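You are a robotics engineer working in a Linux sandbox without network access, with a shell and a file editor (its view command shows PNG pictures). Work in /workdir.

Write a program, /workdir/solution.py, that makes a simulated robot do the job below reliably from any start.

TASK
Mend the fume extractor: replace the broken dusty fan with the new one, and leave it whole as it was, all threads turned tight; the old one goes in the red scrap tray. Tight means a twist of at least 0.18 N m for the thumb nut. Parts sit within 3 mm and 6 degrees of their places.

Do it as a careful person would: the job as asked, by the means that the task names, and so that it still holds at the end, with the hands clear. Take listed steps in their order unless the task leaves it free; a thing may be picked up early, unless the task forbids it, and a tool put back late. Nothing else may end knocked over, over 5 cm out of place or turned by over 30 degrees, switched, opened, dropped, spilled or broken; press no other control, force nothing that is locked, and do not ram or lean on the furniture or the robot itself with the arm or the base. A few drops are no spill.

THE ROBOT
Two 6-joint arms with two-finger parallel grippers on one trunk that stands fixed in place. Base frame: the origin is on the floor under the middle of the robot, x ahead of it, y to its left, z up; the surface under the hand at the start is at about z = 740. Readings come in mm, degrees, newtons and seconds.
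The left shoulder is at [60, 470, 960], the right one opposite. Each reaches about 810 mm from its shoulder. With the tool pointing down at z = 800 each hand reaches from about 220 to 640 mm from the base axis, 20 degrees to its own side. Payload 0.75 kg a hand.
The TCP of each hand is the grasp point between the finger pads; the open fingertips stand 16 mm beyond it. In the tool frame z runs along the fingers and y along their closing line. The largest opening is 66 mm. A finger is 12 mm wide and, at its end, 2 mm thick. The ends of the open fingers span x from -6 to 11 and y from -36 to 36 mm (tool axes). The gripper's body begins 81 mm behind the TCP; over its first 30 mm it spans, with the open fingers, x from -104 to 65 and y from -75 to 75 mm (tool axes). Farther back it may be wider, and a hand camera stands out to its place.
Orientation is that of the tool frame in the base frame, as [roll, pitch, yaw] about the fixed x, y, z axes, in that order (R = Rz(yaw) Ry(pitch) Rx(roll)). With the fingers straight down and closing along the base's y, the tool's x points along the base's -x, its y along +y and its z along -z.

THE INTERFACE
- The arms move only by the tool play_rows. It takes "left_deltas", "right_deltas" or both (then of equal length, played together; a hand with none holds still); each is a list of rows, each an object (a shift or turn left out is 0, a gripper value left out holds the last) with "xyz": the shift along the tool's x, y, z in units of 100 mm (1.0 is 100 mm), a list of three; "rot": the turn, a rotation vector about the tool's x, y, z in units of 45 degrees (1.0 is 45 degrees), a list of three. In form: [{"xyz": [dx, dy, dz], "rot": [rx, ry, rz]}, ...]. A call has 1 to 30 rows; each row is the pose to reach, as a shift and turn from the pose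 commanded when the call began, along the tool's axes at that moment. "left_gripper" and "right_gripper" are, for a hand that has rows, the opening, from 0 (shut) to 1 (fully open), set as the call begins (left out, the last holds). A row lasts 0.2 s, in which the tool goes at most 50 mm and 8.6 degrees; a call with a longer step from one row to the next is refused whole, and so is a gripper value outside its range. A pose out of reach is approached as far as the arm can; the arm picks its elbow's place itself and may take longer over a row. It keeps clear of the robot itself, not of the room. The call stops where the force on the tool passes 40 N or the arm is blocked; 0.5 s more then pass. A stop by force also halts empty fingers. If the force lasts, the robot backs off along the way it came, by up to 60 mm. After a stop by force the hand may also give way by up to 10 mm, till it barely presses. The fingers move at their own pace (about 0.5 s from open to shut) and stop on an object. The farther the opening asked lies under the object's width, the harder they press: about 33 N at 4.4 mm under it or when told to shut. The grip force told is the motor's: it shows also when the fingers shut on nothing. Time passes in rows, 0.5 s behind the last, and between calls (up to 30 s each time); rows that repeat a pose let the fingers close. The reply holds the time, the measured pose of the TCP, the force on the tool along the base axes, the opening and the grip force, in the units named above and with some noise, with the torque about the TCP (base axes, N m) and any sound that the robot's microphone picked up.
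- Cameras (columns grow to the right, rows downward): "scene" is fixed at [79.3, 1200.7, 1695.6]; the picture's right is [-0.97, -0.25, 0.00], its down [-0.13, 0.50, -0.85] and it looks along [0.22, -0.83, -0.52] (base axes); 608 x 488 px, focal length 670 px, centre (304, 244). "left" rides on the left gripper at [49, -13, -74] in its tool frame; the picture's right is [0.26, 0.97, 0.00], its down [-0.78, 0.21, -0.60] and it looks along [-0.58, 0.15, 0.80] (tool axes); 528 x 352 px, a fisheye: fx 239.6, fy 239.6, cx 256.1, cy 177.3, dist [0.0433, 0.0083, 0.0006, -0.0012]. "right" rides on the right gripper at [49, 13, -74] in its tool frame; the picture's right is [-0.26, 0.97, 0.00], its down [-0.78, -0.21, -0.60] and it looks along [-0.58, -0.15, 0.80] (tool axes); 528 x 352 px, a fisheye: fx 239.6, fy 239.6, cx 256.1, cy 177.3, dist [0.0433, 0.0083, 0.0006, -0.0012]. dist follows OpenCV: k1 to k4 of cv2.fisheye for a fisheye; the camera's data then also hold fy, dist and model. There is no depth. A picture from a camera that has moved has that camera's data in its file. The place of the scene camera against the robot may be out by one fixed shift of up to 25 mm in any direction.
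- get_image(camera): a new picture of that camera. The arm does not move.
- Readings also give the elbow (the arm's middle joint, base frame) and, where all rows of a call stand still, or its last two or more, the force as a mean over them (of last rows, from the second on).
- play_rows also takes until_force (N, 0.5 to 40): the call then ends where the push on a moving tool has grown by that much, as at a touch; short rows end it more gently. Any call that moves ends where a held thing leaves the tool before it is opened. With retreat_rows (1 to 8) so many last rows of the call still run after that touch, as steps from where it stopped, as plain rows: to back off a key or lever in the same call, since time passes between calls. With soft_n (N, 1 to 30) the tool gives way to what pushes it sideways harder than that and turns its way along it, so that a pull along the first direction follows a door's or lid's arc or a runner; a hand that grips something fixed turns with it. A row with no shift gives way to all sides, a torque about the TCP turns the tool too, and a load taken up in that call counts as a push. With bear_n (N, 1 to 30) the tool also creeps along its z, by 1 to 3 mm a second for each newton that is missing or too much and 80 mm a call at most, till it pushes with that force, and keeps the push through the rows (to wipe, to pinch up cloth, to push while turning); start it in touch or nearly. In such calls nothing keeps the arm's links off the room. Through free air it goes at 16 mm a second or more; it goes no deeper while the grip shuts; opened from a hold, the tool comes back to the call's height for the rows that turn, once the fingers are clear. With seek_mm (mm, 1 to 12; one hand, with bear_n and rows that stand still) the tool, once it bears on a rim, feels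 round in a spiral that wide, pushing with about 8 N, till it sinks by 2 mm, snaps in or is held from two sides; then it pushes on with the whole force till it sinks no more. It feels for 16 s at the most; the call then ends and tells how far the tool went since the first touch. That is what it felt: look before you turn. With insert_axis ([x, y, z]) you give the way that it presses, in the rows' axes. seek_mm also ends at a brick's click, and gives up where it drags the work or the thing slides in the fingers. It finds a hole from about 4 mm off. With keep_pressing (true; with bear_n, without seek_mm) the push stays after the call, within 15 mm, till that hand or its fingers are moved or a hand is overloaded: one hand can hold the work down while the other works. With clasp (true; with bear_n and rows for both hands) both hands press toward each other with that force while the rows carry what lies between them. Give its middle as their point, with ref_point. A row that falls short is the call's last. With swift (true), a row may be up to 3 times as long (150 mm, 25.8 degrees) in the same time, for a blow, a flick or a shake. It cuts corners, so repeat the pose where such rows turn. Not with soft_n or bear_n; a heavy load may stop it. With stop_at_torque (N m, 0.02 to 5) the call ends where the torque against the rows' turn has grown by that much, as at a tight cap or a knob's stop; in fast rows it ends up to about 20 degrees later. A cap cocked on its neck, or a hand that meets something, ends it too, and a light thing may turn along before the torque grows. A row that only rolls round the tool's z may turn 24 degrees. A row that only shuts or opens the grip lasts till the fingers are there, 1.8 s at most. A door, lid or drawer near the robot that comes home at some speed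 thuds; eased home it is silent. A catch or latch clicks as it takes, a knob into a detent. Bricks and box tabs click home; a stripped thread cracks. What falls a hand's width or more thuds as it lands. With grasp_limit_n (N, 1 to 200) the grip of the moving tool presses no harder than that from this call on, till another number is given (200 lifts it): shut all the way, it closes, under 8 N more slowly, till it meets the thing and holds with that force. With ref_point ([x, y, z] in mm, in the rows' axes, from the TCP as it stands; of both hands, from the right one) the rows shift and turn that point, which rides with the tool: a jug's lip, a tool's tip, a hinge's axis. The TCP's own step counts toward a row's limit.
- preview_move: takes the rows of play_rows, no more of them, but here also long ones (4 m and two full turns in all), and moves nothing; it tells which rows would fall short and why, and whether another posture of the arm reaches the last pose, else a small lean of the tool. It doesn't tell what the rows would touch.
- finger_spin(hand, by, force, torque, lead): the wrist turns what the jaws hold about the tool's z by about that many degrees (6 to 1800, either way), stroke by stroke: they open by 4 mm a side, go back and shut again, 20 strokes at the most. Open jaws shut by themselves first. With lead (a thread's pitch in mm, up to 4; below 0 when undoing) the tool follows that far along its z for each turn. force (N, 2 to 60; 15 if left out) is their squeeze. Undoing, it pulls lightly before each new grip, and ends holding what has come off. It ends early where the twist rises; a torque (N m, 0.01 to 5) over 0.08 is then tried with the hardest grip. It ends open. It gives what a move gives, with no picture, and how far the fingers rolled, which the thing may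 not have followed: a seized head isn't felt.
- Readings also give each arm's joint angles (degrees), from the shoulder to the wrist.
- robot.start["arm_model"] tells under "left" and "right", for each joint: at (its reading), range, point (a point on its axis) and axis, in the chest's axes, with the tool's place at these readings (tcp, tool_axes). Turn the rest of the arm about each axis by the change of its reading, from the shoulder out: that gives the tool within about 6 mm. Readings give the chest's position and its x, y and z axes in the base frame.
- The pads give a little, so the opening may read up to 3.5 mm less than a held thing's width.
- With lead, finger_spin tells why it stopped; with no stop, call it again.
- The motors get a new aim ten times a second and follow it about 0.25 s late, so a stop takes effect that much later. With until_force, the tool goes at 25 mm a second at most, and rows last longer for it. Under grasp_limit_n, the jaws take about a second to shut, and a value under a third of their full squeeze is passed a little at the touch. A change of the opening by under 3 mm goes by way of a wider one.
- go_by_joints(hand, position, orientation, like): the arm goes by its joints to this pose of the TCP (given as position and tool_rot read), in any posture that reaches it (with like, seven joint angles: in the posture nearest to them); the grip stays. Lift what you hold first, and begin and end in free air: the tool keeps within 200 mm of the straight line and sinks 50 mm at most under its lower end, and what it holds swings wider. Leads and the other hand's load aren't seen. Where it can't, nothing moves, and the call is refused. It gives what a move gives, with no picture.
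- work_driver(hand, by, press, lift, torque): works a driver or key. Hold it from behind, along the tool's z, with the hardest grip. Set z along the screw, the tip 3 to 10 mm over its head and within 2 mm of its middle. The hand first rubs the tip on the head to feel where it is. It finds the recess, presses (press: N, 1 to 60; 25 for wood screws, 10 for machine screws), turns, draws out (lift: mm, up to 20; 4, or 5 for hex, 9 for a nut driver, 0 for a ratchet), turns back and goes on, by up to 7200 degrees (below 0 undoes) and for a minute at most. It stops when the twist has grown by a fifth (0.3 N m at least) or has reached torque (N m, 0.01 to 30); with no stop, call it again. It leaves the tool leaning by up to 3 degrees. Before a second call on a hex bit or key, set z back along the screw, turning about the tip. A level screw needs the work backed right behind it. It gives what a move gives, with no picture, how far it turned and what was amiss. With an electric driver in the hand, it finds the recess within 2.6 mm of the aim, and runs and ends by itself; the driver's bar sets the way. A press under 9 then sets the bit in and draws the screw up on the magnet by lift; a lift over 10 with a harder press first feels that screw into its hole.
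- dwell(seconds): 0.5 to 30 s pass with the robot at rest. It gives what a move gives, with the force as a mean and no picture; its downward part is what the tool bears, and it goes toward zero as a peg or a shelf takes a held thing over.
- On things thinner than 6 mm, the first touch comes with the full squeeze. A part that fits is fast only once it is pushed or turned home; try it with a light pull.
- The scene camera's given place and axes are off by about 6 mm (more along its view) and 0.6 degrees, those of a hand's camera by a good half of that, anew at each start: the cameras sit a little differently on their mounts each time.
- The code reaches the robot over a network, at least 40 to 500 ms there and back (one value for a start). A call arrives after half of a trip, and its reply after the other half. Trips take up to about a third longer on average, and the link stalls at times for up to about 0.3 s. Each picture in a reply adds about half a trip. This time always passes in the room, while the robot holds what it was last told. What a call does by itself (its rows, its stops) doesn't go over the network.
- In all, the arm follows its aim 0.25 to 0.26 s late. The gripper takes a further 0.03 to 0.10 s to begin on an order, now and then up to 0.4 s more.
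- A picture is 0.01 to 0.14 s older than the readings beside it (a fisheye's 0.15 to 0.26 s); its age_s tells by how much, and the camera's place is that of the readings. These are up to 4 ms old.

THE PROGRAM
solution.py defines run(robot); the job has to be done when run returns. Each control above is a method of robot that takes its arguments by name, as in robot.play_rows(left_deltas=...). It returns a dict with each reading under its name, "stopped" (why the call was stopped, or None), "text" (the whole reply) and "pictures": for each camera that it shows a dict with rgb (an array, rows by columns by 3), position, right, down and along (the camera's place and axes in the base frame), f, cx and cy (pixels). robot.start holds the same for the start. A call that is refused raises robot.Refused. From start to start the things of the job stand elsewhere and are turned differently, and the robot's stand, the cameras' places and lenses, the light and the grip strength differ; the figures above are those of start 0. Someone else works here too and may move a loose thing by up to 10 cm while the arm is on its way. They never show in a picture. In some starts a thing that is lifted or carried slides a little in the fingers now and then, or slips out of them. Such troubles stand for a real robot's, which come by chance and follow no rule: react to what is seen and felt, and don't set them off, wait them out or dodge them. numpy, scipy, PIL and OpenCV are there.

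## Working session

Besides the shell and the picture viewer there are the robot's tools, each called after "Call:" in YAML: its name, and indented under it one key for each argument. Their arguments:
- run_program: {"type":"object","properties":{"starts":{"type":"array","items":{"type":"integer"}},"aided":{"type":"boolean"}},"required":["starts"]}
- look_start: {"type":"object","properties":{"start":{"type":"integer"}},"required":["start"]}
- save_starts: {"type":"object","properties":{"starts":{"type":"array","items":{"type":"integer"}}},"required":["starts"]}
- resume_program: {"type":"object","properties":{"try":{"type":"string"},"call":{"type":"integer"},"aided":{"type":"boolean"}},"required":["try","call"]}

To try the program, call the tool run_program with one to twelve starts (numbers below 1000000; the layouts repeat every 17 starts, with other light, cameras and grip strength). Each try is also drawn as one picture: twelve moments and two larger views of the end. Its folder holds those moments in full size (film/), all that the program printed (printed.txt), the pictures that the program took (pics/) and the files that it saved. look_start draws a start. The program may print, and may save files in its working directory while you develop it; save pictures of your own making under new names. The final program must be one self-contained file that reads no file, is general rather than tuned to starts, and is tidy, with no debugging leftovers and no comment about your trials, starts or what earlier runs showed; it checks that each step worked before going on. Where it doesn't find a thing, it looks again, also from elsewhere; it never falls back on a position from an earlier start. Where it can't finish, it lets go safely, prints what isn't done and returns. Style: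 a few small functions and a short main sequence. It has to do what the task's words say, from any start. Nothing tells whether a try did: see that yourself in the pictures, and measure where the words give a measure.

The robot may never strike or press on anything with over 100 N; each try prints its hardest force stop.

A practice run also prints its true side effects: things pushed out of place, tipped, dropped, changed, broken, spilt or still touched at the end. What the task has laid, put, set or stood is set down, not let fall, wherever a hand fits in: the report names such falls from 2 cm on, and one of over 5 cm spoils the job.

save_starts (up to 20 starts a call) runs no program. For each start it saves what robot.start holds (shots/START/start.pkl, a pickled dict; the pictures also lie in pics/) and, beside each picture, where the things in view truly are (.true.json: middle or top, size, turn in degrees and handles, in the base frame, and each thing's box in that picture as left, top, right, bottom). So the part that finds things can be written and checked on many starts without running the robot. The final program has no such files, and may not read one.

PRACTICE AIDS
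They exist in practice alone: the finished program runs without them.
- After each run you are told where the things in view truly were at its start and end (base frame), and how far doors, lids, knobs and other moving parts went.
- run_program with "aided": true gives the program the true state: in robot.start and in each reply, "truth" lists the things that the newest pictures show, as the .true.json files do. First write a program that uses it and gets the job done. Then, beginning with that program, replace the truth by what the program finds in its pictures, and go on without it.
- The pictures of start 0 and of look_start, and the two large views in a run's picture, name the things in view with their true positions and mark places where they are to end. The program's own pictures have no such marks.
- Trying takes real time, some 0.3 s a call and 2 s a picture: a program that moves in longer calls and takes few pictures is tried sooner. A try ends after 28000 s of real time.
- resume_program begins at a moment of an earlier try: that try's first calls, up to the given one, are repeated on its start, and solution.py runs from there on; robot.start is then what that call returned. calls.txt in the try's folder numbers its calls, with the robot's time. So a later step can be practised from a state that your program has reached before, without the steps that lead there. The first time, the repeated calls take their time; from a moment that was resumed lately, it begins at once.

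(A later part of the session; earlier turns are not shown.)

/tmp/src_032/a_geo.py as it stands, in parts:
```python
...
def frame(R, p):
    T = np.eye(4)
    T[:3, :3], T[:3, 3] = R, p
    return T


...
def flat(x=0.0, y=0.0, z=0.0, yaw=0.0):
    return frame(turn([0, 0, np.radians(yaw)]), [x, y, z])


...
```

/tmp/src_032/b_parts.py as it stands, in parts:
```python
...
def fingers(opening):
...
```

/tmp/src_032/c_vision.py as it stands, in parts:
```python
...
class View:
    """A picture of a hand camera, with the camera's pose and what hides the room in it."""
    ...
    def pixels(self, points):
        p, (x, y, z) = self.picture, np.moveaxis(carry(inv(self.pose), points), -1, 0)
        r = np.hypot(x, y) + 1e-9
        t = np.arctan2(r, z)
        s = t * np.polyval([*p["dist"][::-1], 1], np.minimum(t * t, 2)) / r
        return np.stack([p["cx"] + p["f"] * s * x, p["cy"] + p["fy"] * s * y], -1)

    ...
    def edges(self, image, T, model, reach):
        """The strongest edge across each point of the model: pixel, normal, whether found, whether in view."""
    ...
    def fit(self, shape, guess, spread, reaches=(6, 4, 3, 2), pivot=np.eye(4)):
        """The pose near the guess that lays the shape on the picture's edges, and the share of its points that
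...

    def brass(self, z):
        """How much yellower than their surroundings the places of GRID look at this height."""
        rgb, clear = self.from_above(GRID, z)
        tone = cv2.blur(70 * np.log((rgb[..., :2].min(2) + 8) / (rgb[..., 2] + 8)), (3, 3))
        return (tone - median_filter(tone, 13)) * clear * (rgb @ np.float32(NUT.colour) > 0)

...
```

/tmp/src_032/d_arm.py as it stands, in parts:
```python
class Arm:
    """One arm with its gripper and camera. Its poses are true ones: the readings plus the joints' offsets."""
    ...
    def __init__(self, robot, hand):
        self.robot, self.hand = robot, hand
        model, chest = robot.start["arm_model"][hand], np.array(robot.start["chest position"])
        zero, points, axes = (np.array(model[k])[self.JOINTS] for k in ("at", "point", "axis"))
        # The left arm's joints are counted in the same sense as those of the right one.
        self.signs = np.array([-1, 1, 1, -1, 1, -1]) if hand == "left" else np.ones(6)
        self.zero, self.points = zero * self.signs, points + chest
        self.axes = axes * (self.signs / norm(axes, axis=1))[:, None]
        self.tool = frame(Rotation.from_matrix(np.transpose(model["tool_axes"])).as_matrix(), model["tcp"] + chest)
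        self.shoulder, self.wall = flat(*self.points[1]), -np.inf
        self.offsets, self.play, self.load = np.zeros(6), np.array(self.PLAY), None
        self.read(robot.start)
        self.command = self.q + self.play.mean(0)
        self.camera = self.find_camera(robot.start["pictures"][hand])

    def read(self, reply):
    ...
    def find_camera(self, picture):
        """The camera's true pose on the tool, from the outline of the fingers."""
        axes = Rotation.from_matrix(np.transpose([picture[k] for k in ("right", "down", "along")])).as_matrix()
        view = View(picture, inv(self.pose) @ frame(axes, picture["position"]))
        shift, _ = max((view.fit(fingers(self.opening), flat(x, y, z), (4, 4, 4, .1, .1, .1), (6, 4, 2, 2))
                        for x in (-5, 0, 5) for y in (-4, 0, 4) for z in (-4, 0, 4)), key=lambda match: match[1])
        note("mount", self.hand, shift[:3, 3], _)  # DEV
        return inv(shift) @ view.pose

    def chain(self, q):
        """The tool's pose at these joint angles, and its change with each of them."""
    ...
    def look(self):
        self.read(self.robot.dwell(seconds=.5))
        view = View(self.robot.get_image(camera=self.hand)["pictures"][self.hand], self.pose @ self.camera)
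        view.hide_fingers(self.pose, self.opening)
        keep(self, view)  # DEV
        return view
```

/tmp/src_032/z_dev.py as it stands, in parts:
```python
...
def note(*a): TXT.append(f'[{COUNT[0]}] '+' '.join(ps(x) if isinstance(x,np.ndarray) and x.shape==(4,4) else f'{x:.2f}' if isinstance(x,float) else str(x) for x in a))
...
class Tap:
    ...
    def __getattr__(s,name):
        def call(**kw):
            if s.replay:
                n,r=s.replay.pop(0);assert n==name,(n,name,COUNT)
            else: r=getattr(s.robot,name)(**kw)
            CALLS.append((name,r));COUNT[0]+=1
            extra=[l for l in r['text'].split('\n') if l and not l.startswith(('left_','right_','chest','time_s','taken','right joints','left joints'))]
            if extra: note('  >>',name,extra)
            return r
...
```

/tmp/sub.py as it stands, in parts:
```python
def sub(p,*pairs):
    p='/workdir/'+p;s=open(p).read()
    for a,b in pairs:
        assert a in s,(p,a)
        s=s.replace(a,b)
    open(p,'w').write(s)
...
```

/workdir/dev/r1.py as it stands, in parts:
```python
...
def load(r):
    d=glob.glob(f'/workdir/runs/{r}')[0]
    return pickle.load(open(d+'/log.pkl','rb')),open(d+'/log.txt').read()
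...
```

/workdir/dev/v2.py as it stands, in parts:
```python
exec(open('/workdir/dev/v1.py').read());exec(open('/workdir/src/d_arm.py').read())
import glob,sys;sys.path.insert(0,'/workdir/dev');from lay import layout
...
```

```bash
cd /workdir; python3 - <<'E'
exec(open('/tmp/sub.py').read())
sub('src/c_vision.py',
('''    def brass(self, z):''','''    def silhouette(self, shape):
        """The shift at which a dark shape stands out best from what is behind it, and the quality of the fit."""
        shifts, shade = np.array(list(product(np.arange(-18, 19, 1.5), repeat=3))), np.log(self.rgb.mean(2) + 8)
        points, out = shifts[:, None] + shape.edges[:, :3], 1.2 * shape.edges[:, 3:6]
        outer, inner = (map_coordinates(shade, self.pixels(side).T[::-1], order=1)
                        for side in (points + out, points - out))
        return self.fit(shape, flat(*shifts[np.clip(outer - inner, 0, .7).sum(0).argmax()]), (4, 4, 4, .1, .1, .1))

    def brass(self, z):'''))
sub('src/d_arm.py',
('''        self.camera = self.find_camera(robot.start["pictures"][hand])
''','''        self.camera, self.camera_quality = self.find_camera(robot.start["pictures"][hand])
'''),
('''        """The camera's true pose on the tool, from the outline of the fingers."""''','''        """The camera's true pose on the tool, from the outline of the fingers, and how well that outline fits."""'''),
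('''        view = View(picture, inv(self.pose) @ frame(axes, picture["position"]))
        shift, _ = max((view.fit(fingers(self.opening), flat(x, y, z), (4, 4, 4, .1, .1, .1), (6, 4, 2, 2))
                        for x in (-5, 0, 5) for y in (-4, 0, 4) for z in (-4, 0, 4)), key=lambda match: match[1])
        note("mount", self.hand, shift[:3, 3], _)  # DEV
        return inv(shift) @ view.pose
''','''        view = View(picture, inv(self.chain(self.q)[0]) @ frame(axes, picture["position"]))
        shift, quality = view.silhouette(fingers(self.opening))
        note("mount", self.hand, shift[:3, 3], quality)  # DEV
        return inv(shift) @ view.pose, quality
'''),
('''        view = View(self.robot.get_image(camera=self.hand)["pictures"][self.hand], self.pose @ self.camera)
''','''        picture = self.robot.get_image(camera=self.hand)["pictures"][self.hand]
        if self.camera_quality < .8 and not self.offsets.any():
            self.camera, self.camera_quality = self.find_camera(picture)
        view = View(picture, self.pose @ self.camera)
'''))
E
cat > /tmp/m2.py <<'E'
import pickle,time,numpy as np
src=''.join(open(f'/workdir/src/{n}').read() for n in('a_geo.py','b_parts.py','c_vision.py','d_arm.py'))
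L=[];note=lambda *a:L.append([*a[2],a[3]]);exec(src)
np.set_printoptions(precision=2,suppress=True,linewidth=200)
S=pickle.load(open('/tmp/starts.pkl','rb'));t=time.time()
for s in sorted(S):
    class R: start=S[s]
    Arm(R,'right');Arm(R,'left')
print(np.percentile(L,[0,1,16,50,84,99,100],axis=0),(time.time()-t)/len(L))
# the same from the first lookout picture
import glob
for d in sorted(glob.glob('/workdir/runs/034*')):
    st,C=pickle.load(open(d+'/calls.pkl','rb'))
    class R: start=st
    a=Arm(R,'right');a.read(C[2][1]);a.find_camera(C[3][1]['pictures']['right']);print(d[-7:],np.array(L[-2]),np.array(L[-1]))
E
python3 /tmp/m2.py; awk -F'[][]' '$2>=300 && $2<=540 || $2>=735 && $2<=900' runs/034_start76/log.txt | cut -c1-210
```

```text
[[-9.07 -6.77 -8.04  0.85]
 [-6.82 -6.04 -6.64  0.88]
 [-3.1  -2.74 -2.97  0.94]
 [-0.32 -0.42  0.27  0.98]
 [ 2.74  1.58  4.53  1.  ]
 [ 6.52  4.12 10.23  1.  ]
 [ 6.94  4.97 13.61  1.  ]] 0.3181430373604842
start62 [ 6.03 -0.69  0.9   0.98] [ 6.15 -0.53  1.34  0.95]
start74 [-1.63  1.83 10.07  1.  ] [-1.83  2.   10.14  0.99]
start75 [0.28 2.28 0.03 0.99] [0.41 2.63 0.41 0.85]
start76 [ 0.58 -6.77  1.11  0.94] [ 0.56 -7.26  1.37  0.99]
start77 [-5.38  0.91  3.86  0.94] [-5.6   0.69  3.6   0.99]
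start78 [-3.66 -0.6   1.44  0.93] [-3.46 -0.41  1.39  0.96]
start80 [-0.05 -2.91  0.71  1.  ] [ 0.29 -2.46  0.48  0.98]
start81 [-1.56 -5.76 -1.99  1.  ] [-1.31 -5.83 -2.13  0.95]
start82 [-0.6   0.06  2.14  0.89] [-0.48  0.37  2.01  0.99]
start83 [-3.05 -0.36 -4.06  0.99] [-3.23 -0.61 -4.    0.92]
start84 [ 1.67  0.75 -1.48  0.98] [ 1.74  0.93 -1.84  0.95]
start85 [ 4.78  0.76 -1.66  0.95] [ 4.92  0.83 -1.44  0.94]
[303]   see grille [ 295.36 -559.32  741.69] -120 0 0.96; [ 299.85 -551.52  741.74] -120 0 0.80;
[303] STEP take off the filter
[307]   see extractor [ 309.15 -238.48  820.52] -70 0 0.98; [ 309.15 -238.48  820.52] -70 0 0.98;
[323] plan filter 597 0 roll -67.51 -11.47 [ 464.   -552.    748.72] yaw 180.0 tilt 0.0
[327]   see filter [ 307.61 -235.32  801.79] -70 0 0.90; [ 307.63 -235.31  801.81] -70 0 0.90;
[330] TROUBLE the right hand was stopped: something is under it
[338]   see extractor [ 309.46 -238.74  820.34] -70 0 0.94; [ 309.46 -238.74  820.34] -70 0 0.94;
[354] plan filter 597 0 roll -67.63 -7.44 [ 504.   -528.    748.72] yaw 180.0 tilt 0.0
[358]   see filter [ 307.56 -234.94  801.89] -70 0 0.90; [ 304.36 -226.03  801.71] -70 1 0.69;
[359]   grip at [-0.24  0.23  2.17] [ 0.22  0.53  0.12 -0.08 -0.38  0.31]
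[360]   >> play_rows ['stops so far: 1, the hardest at 40 N', 'stopped in row 1 (right hand): the force on the tool passed its limit at 40 N (the readings are from after the stop); the commanded pose is now the
[361]   >> go_by_joints ['stops so far: 1, the hardest at 40 N']
[361] TROUBLE the fingers missed the filter
[362]   >> go_by_joints ['stops so far: 1, the hardest at 40 N']
[363]   >> play_rows ['stops so far: 1, the hardest at 40 N']
[364]   >> play_rows ['stops so far: 1, the hardest at 40 N']
[365]   >> go_by_joints ['stops so far: 1, the hardest at 40 N']
[366]   >> play_rows ['stops so far: 1, the hardest at 40 N']
[367]   >> play_rows ['stops so far: 1, the hardest at 40 N']
[368]   >> dwell ['stops so far: 1, the hardest at 40 N']
[369]   see extractor [ 309.56 -238.72  820.25] -70 0 0.98; [ 309.56 -238.72  820.25] -70 0 0.98;
[370]   >> play_rows ['stops so far: 1, the hardest at 40 N']
[371]   >> dwell ['stops so far: 1, the hardest at 40 N']
[373]   >> play_rows ['stops so far: 1, the hardest at 40 N']
[374]   >> dwell ['stops so far: 1, the hardest at 40 N']
[376]   >> play_rows ['stops so far: 1, the hardest at 40 N']
[377]   >> dwell ['stops so far: 1, the hardest at 40 N']
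[379]   >> play_rows ['stops so far: 1, the hardest at 40 N']
[380]   >> dwell ['stops so far: 1, the hardest at 40 N']
[382]   >> play_rows ['stops so far: 1, the hardest at 40 N']
[383]   >> dwell ['stops so far: 1, the hardest at 40 N']
[385]   >> play_rows ['stops so far: 1, the hardest at 40 N']
[385] plan filter 597 0 roll -67.53 -7.12 [ 524.   -528.    748.72] yaw 180.0 tilt 0.0
[386]   >> play_rows ['stops so far: 1, the hardest at 40 N']
[387]   >> play_rows ['stops so far: 1, the hardest at 40 N']
[388]   >> dwell ['stops so far: 1, the hardest at 40 N']
[389]   see filter [ 308.59 -234.8   802.08] -70 0 0.91; [ 311.15 -241.59  802.24] -70 0 0.62;
[390]   >> play_rows ['stops so far: 1, the hardest at 40 N']
[390]   grip at [ 0.63 -0.69  1.89] [ 0.31  0.32  0.21 -0.42 -0.3   0.49]
[391]   >> play_rows ['stops so far: 1, the hardest at 40 N']
[392]   >> play_rows ['stops so far: 1, the hardest at 40 N']
[393]   >> play_rows ['stops so far: 1, the hardest at 40 N']
[394]   >> play_rows ['stops so far: 1, the hardest at 40 N']
[395]   >> dwell ['stops so far: 1, the hardest at 40 N']
[396]   held [  0.74  -2.11 -20.1 ] yaw -180.0 tilt 1.2 0.85
[397]   >> play_rows ['stops so far: 1, the hardest at 40 N']
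[398]   >> play_rows ['stops so far: 1, the hardest at 40 N']
[399]   >> dwell ['stops so far: 1, the hardest at 40 N']
[400]   held [  0.71  -2.1  -20.09] yaw 179.9 tilt 1.3 0.86
[400] lowered filter [-2.21  0.46  2.37] yaw 0.1 tilt 0.6
[401]   >> play_rows ['stops so far: 1, the hardest at 40 N']
[402]   >> play_rows ['stops so far: 1, the hardest at 40 N']
[403]   >> dwell ['stops so far: 1, the hardest at 40 N']
[404]   see filter [ 525.24 -532.25  751.5 ] -180 0 0.89; [ 516.29 -532.23  751.54] -180 0 0.66;
[404] STEP put the old fan in the tray
[405]   >> go_by_joints ['stops so far: 1, the hardest at 40 N']
[406]   >> play_rows ['stops so far: 1, the hardest at 40 N']
[407]   >> play_rows ['stops so far: 1, the hardest at 40 N']
[408]   >> dwell ['stops so far: 1, the hardest at 40 N']
[409]   see extractor [ 309.42 -238.37  820.2 ] -70 0 0.93; [ 309.42 -238.37  820.2 ] -70 0 0.93;
[410]   >> play_rows ['stops so far: 1, the hardest at 40 N']
[411]   >> dwell ['stops so far: 1, the hardest at 40 N']
[412]   see scrap tray [306.47 -37.86 768.22] 87 0 0.92; [305.5  -59.96 768.22] 87 0 0.59;
[413]   >> play_rows ['stops so far: 1, the hardest at 40 N']
[414]   >> dwell ['stops so far: 1, the hardest at 40 N']
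[415]   see scrap tray [307.71 -37.09 768.22] 87 0 0.91; [307.71 -37.09 768.22] 87 0 0.91;
[416]   >> play_rows ['stops so far: 1, the hardest at 40 N']
[416] plan old fan 597 0 roll -22.52 17.89 [307.71 -37.09 767.22] yaw -92.7 tilt 0.0
[417]   >> play_rows ['stops so far: 1, the hardest at 40 N']
[418]   >> play_rows ['stops so far: 1, the hardest at 40 N']
[419]   >> dwell ['stops so far: 1, the hardest at 40 N']
[420]   see old fan [ 309.63 -236.7   777.7 ] -70 0 0.91; [ 309.63 -236.7   777.7 ] -70 0 0.91;
[421]   >> play_rows ['stops so far: 1, the hardest at 40 N']
[422]   >> play_rows ['stops so far: 1, the hardest at 40 N']
[423]   >> play_rows ['stops so far: 1, the hardest at 40 N']
[424]   >> play_rows ['stops so far: 1, the hardest at 40 N']
[424] TROUBLE the right hand was stopped: something is under it
[425]   >> go_by_joints ['stops so far: 1, the hardest at 40 N']
[426]   >> play_rows ['stops so far: 1, the hardest at 40 N']
[427]   >> play_rows ['stops so far: 1, the hardest at 40 N']
[428]   >> go_by_joints ['stops so far: 1, the hardest at 40 N']
[429]   >> play_rows ['stops so far: 1, the hardest at 40 N']
[430]   >> go_by_joints ['stops so far: 1, the hardest at 40 N']
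[431]   >> play_rows ['stops so far: 1, the hardest at 40 N']
[432]   >> dwell ['stops so far: 1, the hardest at 40 N']
[433]   see extractor [ 309.54 -238.67  820.28] -70 0 0.95; [ 309.54 -238.67  820.28] -70 0 0.95;
[434]   >> play_rows ['stops so far: 1, the hardest at 40 N']
[435]   >> dwell ['stops so far: 1, the hardest at 40 N']
[436]   see scrap tray [306.81 -37.62 768.22] 87 0 0.95; [305.79 -59.66 768.22] 87 0 0.62;
[437]   >> play_rows ['stops so far: 1, the hardest at 40 N']
[438]   >> dwell ['stops so far: 1, the hardest at 40 N']
[439]   see scrap tray [307.62 -37.06 768.22] 87 0 0.92; [307.62 -37.06 768.22] 87 0 0.92;
[440]   >> play_rows ['stops so far: 1, the hardest at 40 N']
[440] plan old fan 597 0 roll -22.55 17.88 [307.62 -37.06 767.22] yaw -92.7 tilt 0.0
[441]   >> play_rows ['stops so far: 1, the hardest at 40 N']
[442]   >> play_rows ['stops so far: 1, the hardest at 40 N']
[443]   >> dwell ['stops so far: 1, the hardest at 40 N']
[444]   see old fan [ 309.66 -236.8   777.65] -70 0 0.89; [ 309.66 -236.8   777.65] -70 0 0.89;
[445]   >> play_rows ['stops so far: 1, the hardest at 40 N']
[446]   >> play_rows ['stops so far: 1, the hardest at 40 N']
[447]   >> play_rows ['stops so far: 1, the hardest at 40 N']
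[447] TROUBLE the right hand was stopped: something is under it
[448]   >> go_by_joints ['stops so far: 1, the hardest at 40 N']
[449]   >> play_rows ['stops so far: 1, the hardest at 40 N']
[450]   >> play_rows ['stops so far: 1, the hardest at 40 N']
[451]   >> go_by_joints ['stops so far: 1, the hardest at 40 N']
[452]   >> play_rows ['stops so far: 1, the hardest at 40 N']
[453]   >> go_by_joints ['stops so far: 1, the hardest at 40 N']
[454]   >> play_rows ['stops so far: 1, the hardest at 40 N']
[455]   >> dwell ['stops so far: 1, the hardest at 40 N']
[456]   see extractor [ 309.46 -238.35  820.32] -70 0 0.95; [ 309.46 -238.35  820.32] -70 0 0.95;
[457]   >> play_rows ['stops so far: 1, the hardest at 40 N']
[458]   >> dwell ['stops so far: 1, the hardest at 40 N']
[459]   see scrap tray [306.81 -37.67 768.22] 87 0 0.94; [305.82 -59.28 768.22] 87 0 0.60;
[460]   >> play_rows ['stops so far: 1, the hardest at 40 N']
[461]   >> dwell ['stops so far: 1, the hardest at 40 N']
[462]   see scrap tray [307.51 -37.29 768.22] 87 0 0.93; [307.51 -37.29 768.22] 87 0 0.93;
[463]   >> play_rows ['stops so far: 1, the hardest at 40 N']
[463] plan old fan 597 0 roll -22.51 17.89 [307.51 -37.29 767.22] yaw -92.7 tilt 0.0
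[464]   >> play_rows ['stops so far: 1, the hardest at 40 N']
[465]   >> play_rows ['stops so far: 1, the hardest at 40 N']
[466]   >> dwell ['stops so far: 1, the hardest at 40 N']
[467]   see old fan [ 310.   -236.62  777.68] -70 0 0.88; [ 310.   -236.62  777.68] -70 0 0.88;
[468]   >> play_rows ['stops so far: 1, the hardest at 40 N']
[469]   >> play_rows ['stops so far: 1, the hardest at 40 N']
[470]   >> play_rows ['stops so far: 1, the hardest at 40 N']
[470] TROUBLE the right hand was stopped: something is under it
[471]   >> go_by_joints ['stops so far: 1, the hardest at 40 N']
[472]   >> play_rows ['stops so far: 1, the hardest at 40 N']
[473]   >> play_rows ['stops so far: 1, the hardest at 40 N']
[474]   >> go_by_joints ['stops so far: 1, the hardest at 40 N']
[475]   >> play_rows ['stops so far: 1, the hardest at 40 N']
[476]   >> go_by_joints ['stops so far: 1, the hardest at 40 N']
[477]   >> play_rows ['stops so far: 1, the hardest at 40 N']
[478]   >> dwell ['stops so far: 1, the hardest at 40 N']
[479]   see extractor [ 309.61 -238.3   820.28] -70 0 0.94; [ 309.61 -238.3   820.28] -70 0 0.94;
[480]   >> play_rows ['stops so far: 1, the hardest at 40 N']
[481]   >> dwell ['stops so far: 1, the hardest at 40 N']
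[482]   see scrap tray [306.76 -37.72 768.22] 87 0 0.94; [306.17 -50.8  768.22] 87 0 0.61;
[483]   >> play_rows ['stops so far: 1, the hardest at 40 N']
[484]   >> dwell ['stops so far: 1, the hardest at 40 N']
[485]   see scrap tray [307.39 -37.16 768.22] 87 0 0.94; [307.39 -37.16 768.22] 87 0 0.94;
[486]   >> play_rows ['stops so far: 1, the hardest at 40 N']
[486] plan old fan 597 0 roll -22.50 17.89 [307.39 -37.16 767.22] yaw -92.7 tilt 0.0
[487]   >> play_rows ['stops so far: 1, the hardest at 40 N']
[488]   >> play_rows ['stops so far: 1, the hardest at 40 N']
[489]   >> dwell ['stops so far: 1, the hardest at 40 N']
[490]   see old fan [ 310.02 -236.3   777.71] -70 0 0.87; [ 310.02 -236.3   777.71] -70 0 0.87;
[491]   >> play_rows ['stops so far: 1, the hardest at 40 N']
[491]   grip at [ 0.51 -0.39  2.39] [ 0.31  0.44  0.   -0.2  -0.22  0.47]
[492]   >> play_rows ['stops so far: 1, the hardest at 40 N']
[493]   >> play_rows ['stops so far: 1, the hardest at 40 N']
[494]   >> play_rows ['stops so far: 1, the hardest at 40 N']
[495]   >> dwell ['stops so far: 1, the hardest at 40 N']
[496]   see scrap tray [310.38 -38.01 768.22] 87 0 0.87; [310.38 -38.01 768.22] 87 0 0.87;
[497]   >> play_rows ['stops so far: 1, the hardest at 40 N']
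[498]   >> play_rows ['stops so far: 1, the hardest at 40 N']
[499]   >> dwell ['stops so far: 1, the hardest at 40 N']
[500]   held [ -0.42  -2.44 -20.29] yaw -135.5 tilt 0.4 0.73
[501]   >> play_rows ['stops so far: 1, the hardest at 40 N']
[502]   >> play_rows ['stops so far: 1, the hardest at 40 N']
[503]   >> dwell ['stops so far: 1, the hardest at 40 N']
[504]   held [ -0.44  -2.43 -20.29] yaw -135.4 tilt 1.0 0.73
[504] lowered old fan [-1.2   1.14  2.46] yaw 0.1 tilt 0.2
[505]   >> play_rows ['stops so far: 1, the hardest at 40 N']
[506]   >> play_rows ['stops so far: 1, the hardest at 40 N']
[507]   >> dwell ['stops so far: 1, the hardest at 40 N']
[508]   see old fan [303.13 -31.8  769.57] -93 0 0.81; [309.03 -32.09 769.55] -93 1 0.37;
[508] placed old fan [-5.16 -4.51  2.34] yaw -0.5 tilt 0.0
[509]   >> go_by_joints ['stops so far: 1, the hardest at 40 N']
[509] STEP fit the new fan
[510]   >> play_rows ['stops so far: 1, the hardest at 40 N']
[511]   >> play_rows ['stops so far: 1, the hardest at 40 N']
[512]   >> dwell ['stops so far: 1, the hardest at 40 N']
[513]   see new fan [ 478.92 -379.27  765.08] 33 1 0.79; [ 478.92 -379.27  765.08] 33 1 0.78;
[514]   >> play_rows ['stops so far: 1, the hardest at 40 N']
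[515]   >> dwell ['stops so far: 1, the hardest at 40 N']
[516]   see extractor [ 309.72 -238.66  820.26] -70 0 0.91; [ 309.72 -238.66  820.26] -70 0 0.91;
[516] plan new fan 597 0 roll 24.70 -22.58 [ 309.72 -238.66  777.26] yaw 110.4 tilt 0.0
[517]   >> play_rows ['stops so far: 1, the hardest at 40 N']
[517] plan new fan 597 0 roll 24.70 -22.58 [ 309.72 -238.66  777.26] yaw 110.4 tilt 0.0
[518]   >> play_rows ['stops so far: 1, the hardest at 40 N']
[519]   >> play_rows ['stops so far: 1, the hardest at 40 N']
[520]   >> dwell ['stops so far: 1, the hardest at 40 N']
[521]   see new fan [ 478.31 -379.33  766.01] 32 0 0.73; [ 478.3  -379.34  765.97] 32 0 0.73;
[522]   >> play_rows ['stops so far: 1, the hardest at 40 N']
[522]   grip at [0.43 0.62 1.66] [ 0.17  0.02  0.34 -0.2  -0.63  0.11]
[523]   >> play_rows ['stops so far: 1, the hardest at 40 N']
[524]   >> play_rows ['stops so far: 1, the hardest at 40 N']
[525]   >> play_rows ['stops so far: 1, the hardest at 40 N']
[526]   >> dwell ['stops so far: 1, the hardest at 40 N']
[527]   see extractor [ 318.42 -228.56  818.68] -70 1 0.90; [ 308.93 -232.21  818.87] -70 1 0.90;
[528]   >> play_rows ['stops so far: 1, the hardest at 40 N']
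[529]   >> play_rows ['stops so far: 1, the hardest at 40 N']
[530]   >> dwell ['stops so far: 1, the hardest at 40 N']
[531]   held [  1.18  -2.8  -20.22] yaw 45.3 tilt 0.5 0.70
[532]   >> play_rows ['stops so far: 1, the hardest at 40 N']
[533]   >> play_rows ['stops so far: 1, the hardest at 40 N']
[534]   >> play_rows ['stops so far: 1, the hardest at 40 N']
[535]   >> play_rows ['stops so far: 1, the hardest at 40 N']
[536]   >> play_rows ['stops so far: 1, the hardest at 40 N']
[537]   >> play_rows ['stops so far: 1, the hardest at 40 N']
[538]   >> dwell ['stops so far: 1, the hardest at 40 N']
[539]   held [  1.62  -2.67 -20.88] yaw 44.9 tilt 0.9 0.79
[539] lowered new fan [ 1.03 -1.41  0.16] yaw -0.3 tilt 0.0
[540]   >> play_rows ['stops so far: 1, the hardest at 40 N']
[735]   >> play_rows ['stops so far: 1, the hardest at 40 N']
[736]   >> dwell ['stops so far: 1, the hardest at 40 N']
[737]   see thumb nut [ 316.33 -293.85  834.74] -62 0 0.95; [ 316.27 -293.85  834.65] -62 0 0.95;
[738]   >> play_rows ['stops so far: 1, the hardest at 40 N']
[738]   grip at [-0.42 -0.3  -0.2 ] [ 0.28  0.14  0.07 -0.   -0.17 -0.  ]
[739]   >> play_rows ['stops so far: 1, the hardest at 40 N']
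[740]   >> play_rows ['stops so far: 1, the hardest at 40 N']
[741]   >> play_rows ['stops so far: 1, the hardest at 40 N', 'stopped in row 3 (right hand): the torque grew by the amount asked; the commanded pose is now the measured one']
[742]   >> go_by_joints ['stops so far: 1, the hardest at 40 N']
[742] stroke -0.15 -0.01 stopped in row 3 (right hand): the torque grew by the amount asked; the commanded pose is now the measured one [ 316.9  -295.35  840.71] [ 0.06 -0.8  -0.33  0.33 -0.07  0.09]
[743]   >> play_rows ['stops so far: 1, the hardest at 40 N']
[744]   >> play_rows ['stops so far: 1, the hardest at 40 N']
[745]   >> play_rows ['stops so far: 1, the hardest at 40 N']
[746]   >> play_rows ['stops so far: 1, the hardest at 40 N']
[747]   >> play_rows ['stops so far: 1, the hardest at 40 N']
[748]   >> dwell ['stops so far: 1, the hardest at 40 N']
[749]   see thumb nut [ 321.59 -294.75  835.03] -61 0 0.93; [ 321.47 -294.85  835.32] -61 0 0.92;
[750]   >> play_rows ['stops so far: 1, the hardest at 40 N']
[750]   grip at [-0.06  0.8  -0.02] [-0.01  0.09 -0.74 -0.07 -0.15  0.38]
[751]   >> play_rows ['stops so far: 1, the hardest at 40 N']
[752]   >> play_rows ['stops so far: 1, the hardest at 40 N']
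[753]   >> play_rows ['stops so far: 1, the hardest at 40 N']
[753] stroke -0.15 0.21 None [ 321.24 -293.54  840.98] [-0.12  0.08  0.14 -0.04 -0.48  1.26]
[754]   >> play_rows ['stops so far: 1, the hardest at 40 N']
[754] firm 0 [0.   0.   0.12]
[755]   >> play_rows ['stops so far: 1, the hardest at 40 N']
[755] firm 0 [0.   0.   0.12 0.07]
[756]   >> play_rows ['stops so far: 1, the hardest at 40 N']
[756] firm 0 [0.   0.   0.12 0.07 0.18]
[757]   >> play_rows ['stops so far: 1, the hardest at 40 N']
[757] firm 0 [0.   0.   0.12 0.07 0.18 0.18]
[758]   >> play_rows ['stops so far: 1, the hardest at 40 N']
[758] firm 0 [0.   0.   0.12 0.07 0.18 0.18 0.28]
[759]   >> play_rows ['stops so far: 1, the hardest at 40 N']
[759] firm 0 [0.   0.   0.12 0.07 0.18 0.18 0.28 0.34]
[760]   >> play_rows ['stops so far: 1, the hardest at 40 N']
[760] firm 0 [0.   0.   0.12 0.07 0.18 0.18 0.28 0.34 0.36]
[760] tight -0.15 -0.28
[761]   >> play_rows ['stops so far: 1, the hardest at 40 N']
[762]   >> play_rows ['stops so far: 1, the hardest at 40 N']
[762] STEP fit a thumb nut
[763]   >> play_rows ['stops so far: 1, the hardest at 40 N']
[764]   >> dwell ['stops so far: 1, the hardest at 40 N']
[765]   see thumb nut [ 433.97 -680.8   757.33] -152 1 0.92; [ 433.91 -680.74  757.55] -151 1 0.92;
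[766]   >> play_rows ['stops so far: 1, the hardest at 40 N']
[767]   >> dwell ['stops so far: 1, the hardest at 40 N']
[768]   see extractor [ 304.   -237.27  820.25] -75 0 0.92; [ 301.66 -228.58  820.16] -75 0 0.82;
[768] plan thumb nut 597 0 roll 2.65 6.80 [ 287.67 -177.46  841.45] yaw -74.7 tilt 0.0
[769]   >> play_rows ['stops so far: 1, the hardest at 40 N']
[769] plan thumb nut 597 0 roll 2.65 6.80 [ 287.67 -177.46  841.45] yaw -74.7 tilt 0.0
[770]   >> play_rows ['stops so far: 1, the hardest at 40 N']
[771]   >> play_rows ['stops so far: 1, the hardest at 40 N']
[772]   >> dwell ['stops so far: 1, the hardest at 40 N']
[773]   see thumb nut [ 435.44 -681.14  756.  ] -154 0 0.85; [ 435.45 -681.15  755.97] -154 0 0.85;
[774]   >> play_rows ['stops so far: 1, the hardest at 40 N']
[775]   >> play_rows ['stops so far: 1, the hardest at 40 N']
[775]   grip at [-0.05  0.14 -0.97] [ 0.15 -1.97  0.03  0.17 -0.12 -0.12]
[776]   >> play_rows ['stops so far: 1, the hardest at 40 N']
[777]   >> play_rows ['stops so far: 1, the hardest at 40 N', 'stopped in row 14 (right hand): the held thing left the tool; the commanded pose is now the measured one']
[778]   >> go_by_joints ['stops so far: 1, the hardest at 40 N']
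[778] TROUBLE the thumb nut slipped out of the fingers
[779]   >> go_by_joints ['stops so far: 1, the hardest at 40 N']
[780]   >> play_rows ['stops so far: 1, the hardest at 40 N']
[781]   >> play_rows ['stops so far: 1, the hardest at 40 N']
[782]   >> go_by_joints ['stops so far: 1, the hardest at 40 N']
[783]   >> play_rows ['stops so far: 1, the hardest at 40 N']
[784]   >> play_rows ['stops so far: 1, the hardest at 40 N']
[785]   >> play_rows ['stops so far: 1, the hardest at 40 N']
[786]   >> dwell ['stops so far: 1, the hardest at 40 N']
[788]   >> play_rows ['stops so far: 1, the hardest at 40 N']
[789]   >> dwell ['stops so far: 1, the hardest at 40 N']
[791]   >> play_rows ['stops so far: 1, the hardest at 40 N']
[792]   >> dwell ['stops so far: 1, the hardest at 40 N']
[793] examine [ 435.33 -681.14  738.22] yaw -29.3 tilt 0.0 40.532185 [ 436. -688.]
[793]   lies [0.2  0.2  0.21] 0.0: 0.890; 43: 0.893; 90: 0.871; 180: 0.802; [ 430.57 -684.71  754.78] yaw 130.0 tilt 0.0
[793]    T thumb nut [432.0, -685.0, 747.0] -140.00 0 [740.0, 755.0]
[793]    T thumb nut [320.0, -293.0, 829.0] -112.00 0 [822.0, 837.0]
[794]   >> play_rows ['stops so far: 1, the hardest at 40 N']
[795]   >> dwell ['stops so far: 1, the hardest at 40 N']
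[797]   >> play_rows ['stops so far: 1, the hardest at 40 N']
[798]   >> dwell ['stops so far: 1, the hardest at 40 N']
[800]   >> play_rows ['stops so far: 1, the hardest at 40 N']
[801]   >> dwell ['stops so far: 1, the hardest at 40 N']
[803]   >> play_rows ['stops so far: 1, the hardest at 40 N']
[804]   >> dwell ['stops so far: 1, the hardest at 40 N']
[806]   >> play_rows ['stops so far: 1, the hardest at 40 N']
[807]   >> dwell ['stops so far: 1, the hardest at 40 N']
[808] bay [ 280.   -628.    738.22] yaw 54.4 tilt 0.0 120.57
[808] upright 43 False [ 280.   -628.    738.22] yaw 54.4 tilt 0.0
[809]   >> play_rows ['stops so far: 1, the hardest at 40 N']
[809] plan thumb nut 597 0 roll -160.07 -90.00 [ 280.   -628.    754.78] yaw 54.4 tilt 0.0
[810]   >> play_rows ['stops so far: 1, the hardest at 40 N']
[811]   >> play_rows ['stops so far: 1, the hardest at 40 N']
[812]   >> dwell ['stops so far: 1, the hardest at 40 N']
[813]   see thumb nut [ 432.68 -683.    754.78] 117 1 0.44; [ 433.46 -682.44  754.78] 130 0 0.42;
[813] TROUBLE the thumb nut is not where it was
[814]   >> go_by_joints ['stops so far: 1, the hardest at 40 N']
[815]   >> play_rows ['stops so far: 1, the hardest at 40 N']
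[816]   >> play_rows ['stops so far: 1, the hardest at 40 N']
[817]   >> go_by_joints ['stops so far: 1, the hardest at 40 N']
[818]   >> play_rows ['stops so far: 1, the hardest at 40 N']
[819]   >> play_rows ['stops so far: 1, the hardest at 40 N']
[820]   >> play_rows ['stops so far: 1, the hardest at 40 N']
[821]   >> play_rows ['stops so far: 1, the hardest at 40 N']
[822]   >> dwell ['stops so far: 1, the hardest at 40 N']
[824]   >> play_rows ['stops so far: 1, the hardest at 40 N']
[825]   >> dwell ['stops so far: 1, the hardest at 40 N']
[827]   >> play_rows ['stops so far: 1, the hardest at 40 N']
[828]   >> dwell ['stops so far: 1, the hardest at 40 N']
[829] examine [ 430.57 -684.71  738.22] yaw -30.1 tilt 0.0 39.919174 [ 436. -688.]
[829]   lies [0.2  0.21 0.2 ] 0.0: 0.881; 43: 0.887; 90: 0.868; 180: 0.790; [ 430.43 -685.    754.78] yaw 130.0 tilt 0.0
[829]    T thumb nut [432.0, -685.0, 747.0] -140.00 0 [740.0, 755.0]
[829]    T thumb nut [320.0, -293.0, 829.0] -112.00 0 [822.0, 837.0]
[830]   >> play_rows ['stops so far: 1, the hardest at 40 N']
[831]   >> dwell ['stops so far: 1, the hardest at 40 N']
[833]   >> play_rows ['stops so far: 1, the hardest at 40 N']
[834]   >> dwell ['stops so far: 1, the hardest at 40 N']
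[836]   >> play_rows ['stops so far: 1, the hardest at 40 N']
[837]   >> dwell ['stops so far: 1, the hardest at 40 N']
[839]   >> play_rows ['stops so far: 1, the hardest at 40 N']
[840]   >> dwell ['stops so far: 1, the hardest at 40 N']
[842]   >> play_rows ['stops so far: 1, the hardest at 40 N']
[843]   >> dwell ['stops so far: 1, the hardest at 40 N']
[844] bay [ 284.   -628.    738.22] yaw 54.8 tilt 0.0 117.63
[844] upright 43 False [ 284.   -628.    738.22] yaw 54.8 tilt 0.0
[845]   >> play_rows ['stops so far: 1, the hardest at 40 N']
[845] plan thumb nut 597 0 roll -160.11 -90.00 [ 284.   -628.    754.78] yaw 54.8 tilt 0.0
[846]   >> play_rows ['stops so far: 1, the hardest at 40 N']
[847]   >> play_rows ['stops so far: 1, the hardest at 40 N']
[848]   >> dwell ['stops so far: 1, the hardest at 40 N']
[849]   see thumb nut [ 433.27 -682.98  754.78] 125 0 0.38; [ 432.52 -683.25  754.78] 116 1 0.38;
[849] TROUBLE the thumb nut is not where it was
[850]   >> go_by_joints ['stops so far: 1, the hardest at 40 N']
[851]   >> play_rows ['stops so far: 1, the hardest at 40 N']
[852]   >> play_rows ['stops so far: 1, the hardest at 40 N']
[853]   >> go_by_joints ['stops so far: 1, the hardest at 40 N']
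[854]   >> play_rows ['stops so far: 1, the hardest at 40 N']
[855]   >> play_rows ['stops so far: 1, the hardest at 40 N']
[856]   >> play_rows ['stops so far: 1, the hardest at 40 N']
[857]   >> play_rows ['stops so far: 1, the hardest at 40 N']
[858]   >> dwell ['stops so far: 1, the hardest at 40 N']
[860]   >> play_rows ['stops so far: 1, the hardest at 40 N']
[861]   >> dwell ['stops so far: 1, the hardest at 40 N']
[863]   >> play_rows ['stops so far: 1, the hardest at 40 N']
[864]   >> dwell ['stops so far: 1, the hardest at 40 N']
[865] examine [ 430.43 -685.    738.22] yaw -30.1 tilt 0.0 40.97962 [ 436. -688.]
[865]   lies [0.2  0.2  0.21] 0.0: 0.882; 43: 0.886; 90: 0.867; 180: 0.796; [ 430.57 -684.71  754.78] yaw 140.0 tilt 0.0
[865]    T thumb nut [432.0, -685.0, 747.0] -140.00 0 [740.0, 755.0]
[865]    T thumb nut [320.0, -293.0, 829.0] -112.00 0 [822.0, 837.0]
[866]   >> play_rows ['stops so far: 1, the hardest at 40 N']
[867]   >> dwell ['stops so far: 1, the hardest at 40 N']
[869]   >> play_rows ['stops so far: 1, the hardest at 40 N']
[870]   >> dwell ['stops so far: 1, the hardest at 40 N']
[872]   >> play_rows ['stops so far: 1, the hardest at 40 N']
[873]   >> dwell ['stops so far: 1, the hardest at 40 N']
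[875]   >> play_rows ['stops so far: 1, the hardest at 40 N']
[876]   >> dwell ['stops so far: 1, the hardest at 40 N']
[878]   >> play_rows ['stops so far: 1, the hardest at 40 N']
[879]   >> dwell ['stops so far: 1, the hardest at 40 N']
[880] bay [ 280.   -632.    738.22] yaw 53.7 tilt 0.0 118.01
[880] upright 43 False [ 280.   -632.    738.22] yaw 53.7 tilt 0.0
[881]   >> play_rows ['stops so far: 1, the hardest at 40 N']
[881] plan thumb nut 597 0 roll 9.93 90.00 [ 280.   -632.    754.78] yaw 53.7 tilt 0.0
[882]   >> play_rows ['stops so far: 1, the hardest at 40 N']
[883]   >> play_rows ['stops so far: 1, the hardest at 40 N']
[884]   >> dwell ['stops so far: 1, the hardest at 40 N']
[885]   see thumb nut [ 431.9  -686.94  754.78] 135 0 0.88; [ 431.89 -686.92  754.78] 137 0 0.86;
[886]   >> play_rows ['stops so far: 1, the hardest at 40 N']
[887]   >> play_rows ['stops so far: 1, the hardest at 40 N']
[888]   >> play_rows ['stops so far: 1, the hardest at 40 N']
[888]   grip at [ 0.78 -0.27 -0.14] [-0.12 -1.72  0.64 -0.09  0.38 -0.68]
[889]   >> play_rows ['stops so far: 1, the hardest at 40 N']
[890]   >> play_rows ['stops so far: 1, the hardest at 40 N']
[891]   >> play_rows ['stops so far: 1, the hardest at 40 N']
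[892]   >> play_rows ['stops so far: 1, the hardest at 40 N']
[893]   >> play_rows ['stops so far: 1, the hardest at 40 N']
[893]   set t 1383.00 [ 282.54 -632.18  760.84] F [-2.7, 1.9, 1.1] M [0.1, 0.07, 0.02] w 24.70 lag [ 0.03 -0.08 -0.6   0.11 -0.2   0.05]
[894]   >> play_rows ['stops so far: 1, the hardest at 40 N']
[895]   >> play_rows ['stops so far: 1, the hardest at 40 N']
[896]   >> play_rows ['stops so far: 1, the hardest at 40 N']
[897]   >> play_rows ['stops so far: 1, the hardest at 40 N']
[898]   >> play_rows ['stops so far: 1, the hardest at 40 N']
[899]   >> dwell ['stops so far: 1, the hardest at 40 N']
```

```bash
cd /workdir; sed -i "s/'taken','right joints'/'taken','stops so far','right joints'/" src/z_dev.py; f(){ echo == $1; head -1 runs/034_start$1/log.txt; grep calibrate runs/034_start$1/log.txt | sed -n 5p; awk -F'[][]' -v a=$2 -v b=$3 '$2>=a && $2<=b' runs/034_start$1/log.txt | cut -c1-180; }; f 85 560 700; f 78 235 262; f 80 340 380
```

```text
== 85
[0] mount right [ 4.78  0.75 -1.63] 0.95
[25] calibrate [  -1.66   -0.7     0.94    3.94    0.11   -1.61  447.09 -168.01  821.88  -82.04] 4.89 1.86
[563]   held [ 0.03  6.11 -3.38] yaw -119.7 tilt 0.2 0.18
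[563] lowered thumb nut [-0.93  5.05  4.97] yaw -0.1 tilt 1.4
[567]   held [ 0.03  6.11 -3.38] yaw -119.7 tilt 0.2 0.22
[572]   held [ 0.03  6.11 -3.38] yaw -119.7 tilt 0.2 0.16
[572] lowered thumb nut [-1.9   2.16  5.3 ] yaw 0.1 tilt 0.9
[576]   held [ 0.03  6.11 -3.38] yaw -119.7 tilt 0.2 0.18
[581]   go 5 0.73 [0.59 0.29 0.18] 0.66
[585]   held [ 0.03  6.11 -3.38] yaw -119.7 tilt 0.2 0.22
[585] lowered thumb nut [-0.12  0.85  4.53] yaw 0.2 tilt 0.6
[588]   held [ 0.03  6.11 -3.38] yaw -119.7 tilt 0.2 0.19
[595]   held [ 0.03  6.11 -3.38] yaw -119.7 tilt 0.2 0.21
[595] lowered thumb nut [-0.02  1.73  3.75] yaw 0.1 tilt 0.3
[599]   held [ 0.03  6.11 -3.38] yaw -119.7 tilt 0.2 0.20
[606]   held [ 0.03  6.11 -3.38] yaw -119.7 tilt 0.2 0.20
[606] lowered thumb nut [-1.95  0.52  3.9 ] yaw -0.1 tilt 0.6
[610]   held [ 0.03  6.11 -3.38] yaw -119.7 tilt 0.2 0.23
[615]   go 5 0.73 [-0.27  0.44  0.24] 0.52
[619]   held [ 0.03  6.11 -3.38] yaw -119.7 tilt 0.2 0.18
[619] lowered thumb nut [1.52 1.11 3.8 ] yaw -0.1 tilt 0.5
[622]   held [ 0.03  6.11 -3.38] yaw -119.7 tilt 0.2 0.19
[627]   held [ 0.03  6.11 -3.38] yaw -119.7 tilt 0.2 0.22
[627] lowered thumb nut [-2.51  4.81  3.73] yaw 0.2 tilt 0.8
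[631]   held [ 0.03  6.11 -3.38] yaw -119.7 tilt 0.2 0.20
[636]   go 5 0.73 [0.19 0.55 0.45] 0.59
[640]   held [ 0.03  6.11 -3.38] yaw -119.7 tilt 0.2 0.22
[640] lowered thumb nut [-2.69  1.    3.92] yaw 0.2 tilt 0.4
[641] TROUBLE the thumb nut did not go into its place
[644]   held [ 0.03  6.11 -3.38] yaw -119.7 tilt 0.2 0.22
[649]   held [ 0.03  6.11 -3.38] yaw -119.7 tilt 0.2 0.25
[655]   held [ 0.03  6.11 -3.38] yaw -119.7 tilt 0.2 0.21
[655] lowered thumb nut [-0.26  1.3   0.19] yaw -0.1 tilt 0.4
[662]   see thumb nut [ 550.93 -483.33  753.64] -123 1 0.90; [ 550.95 -483.28  753.76] -119 1 0.90;
[665]   see extractor [ 444.59 -170.12  822.33] -82 0 0.96; [ 444.59 -170.12  822.33] -82 0 0.96;
[665] plan thumb nut 597 0 roll 1.27 -6.68 [ 453.12 -231.53  843.53] yaw -82.1 tilt 0.0
[666] plan thumb nut 597 0 roll 1.27 -6.68 [ 453.12 -231.53  843.53] yaw -82.1 tilt 0.0
[670]   see thumb nut [ 550.99 -482.97  754.01] -123 1 0.97; [ 550.99 -482.97  754.01] -123 1 0.97;
[672]   grip at [-0.19 -1.   -1.52] [-0.01 -0.37  0.22  0.09  0.18  0.22]
[678]   see extractor [ 444.52 -169.74  822.47] -82 0 0.99; [ 444.52 -169.74  822.47] -82 0 0.99;
[682]   held [-0.33 -0.19 -2.95] yaw -120.9 tilt 2.6 0.65
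[688]   go 5 0.73 [2.39 1.88 0.48] 3.04
[692]   held [-0.8   0.   -1.85] yaw -120.9 tilt 0.8 0.82
[692] lowered thumb nut [-0.85  0.29 -0.18] yaw 0.0 tilt 1.6
[696]   see thumb nut [ 453.81 -230.68  842.29] -78 0 0.90; [ 453.84 -230.64  842.04] -77 0 0.86;
[696] placed thumb nut [-0.75  0.8  -1.24] yaw 3.6 tilt 0.0
[696] STEP tighten a thumb nut
[699]   see extractor [ 444.63 -170.05  822.41] -82 0 0.93; [ 444.63 -170.05  822.41] -82 0 0.93;
== 78
[0] mount right [-3.67 -0.6   1.49] 0.93
[28] calibrate [   0.45    0.23   -0.64   -1.1     1.83   -0.92  443.68 -128.02  821.71   50.32] 8.06 2.47
[235]   see thumb nut [ 378.55 -193.63  840.57] 56 1 0.98; [ 378.57 -193.57  840.66] 58 0 0.97;
[238]   grip at [-0.18  0.54  0.96] [ 0.01 -2.02 -0.88 -0.11 -0.13  0.04]
[240] stroke 5.25 -0.07 None [ 380.27 -193.48  849.5 ] [ 0.13 -1.91 -0.84  0.11  0.07 -1.15]
[245]   see thumb nut [ 379.49 -193.8   841.23] 53 0 0.97; [ 379.42 -193.86  841.08] 56 0 0.95;
[251]   go 5 1.20 [-2.79 -1.4  -1.38] 3.12
[251]   grip at [-2.79 -1.4  -1.38] [-0.18 -0.18 -0.12 -0.14  0.    0.07]
[251] TROUBLE the hand did not get to the thumb nut
[260]   see extractor [ 419.35 -146.15  821.8 ] 50 0 0.91; [ 419.35 -146.15  821.8 ] 50 0 0.91;
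== 80
[0] mount right [-0.04 -2.91  0.61] 1.00
[25] calibrate [   0.93    0.04    0.28   -2.23   -0.78    5.47  404.03 -112.92  821.42  -80.04] 5.94 1.82
[342] plan filter 597 0 roll -54.30 9.81 [ 288.   -280.    750.42] yaw -150.0 tilt 0.0
[346]   see filter [ 405.31 -113.22  802.79] -80 0 0.89; [ 405.31 -113.22  802.79] -80 0 0.89;
[352]   go 5 1.20 [5.85 3.27 4.46] 6.70
[352]   grip at [5.85 3.27 4.46] [-0.09 -2.14 -0.02 -0.15 -0.36  0.19]
[352] TROUBLE the hand did not get to the filter
[360]   see extractor [ 405.4  -113.12  821.25] -80 0 0.95; [ 405.4  -113.11  821.25] -80 0 0.95;
[376] plan filter 597 0 roll -54.21 9.81 [ 288.   -280.    750.42] yaw -150.0 tilt 0.0
[380]   see filter [ 406.04 -113.5   802.73] -80 0 0.87; [ 406.04 -113.51  802.73] -80 0 0.87;
```

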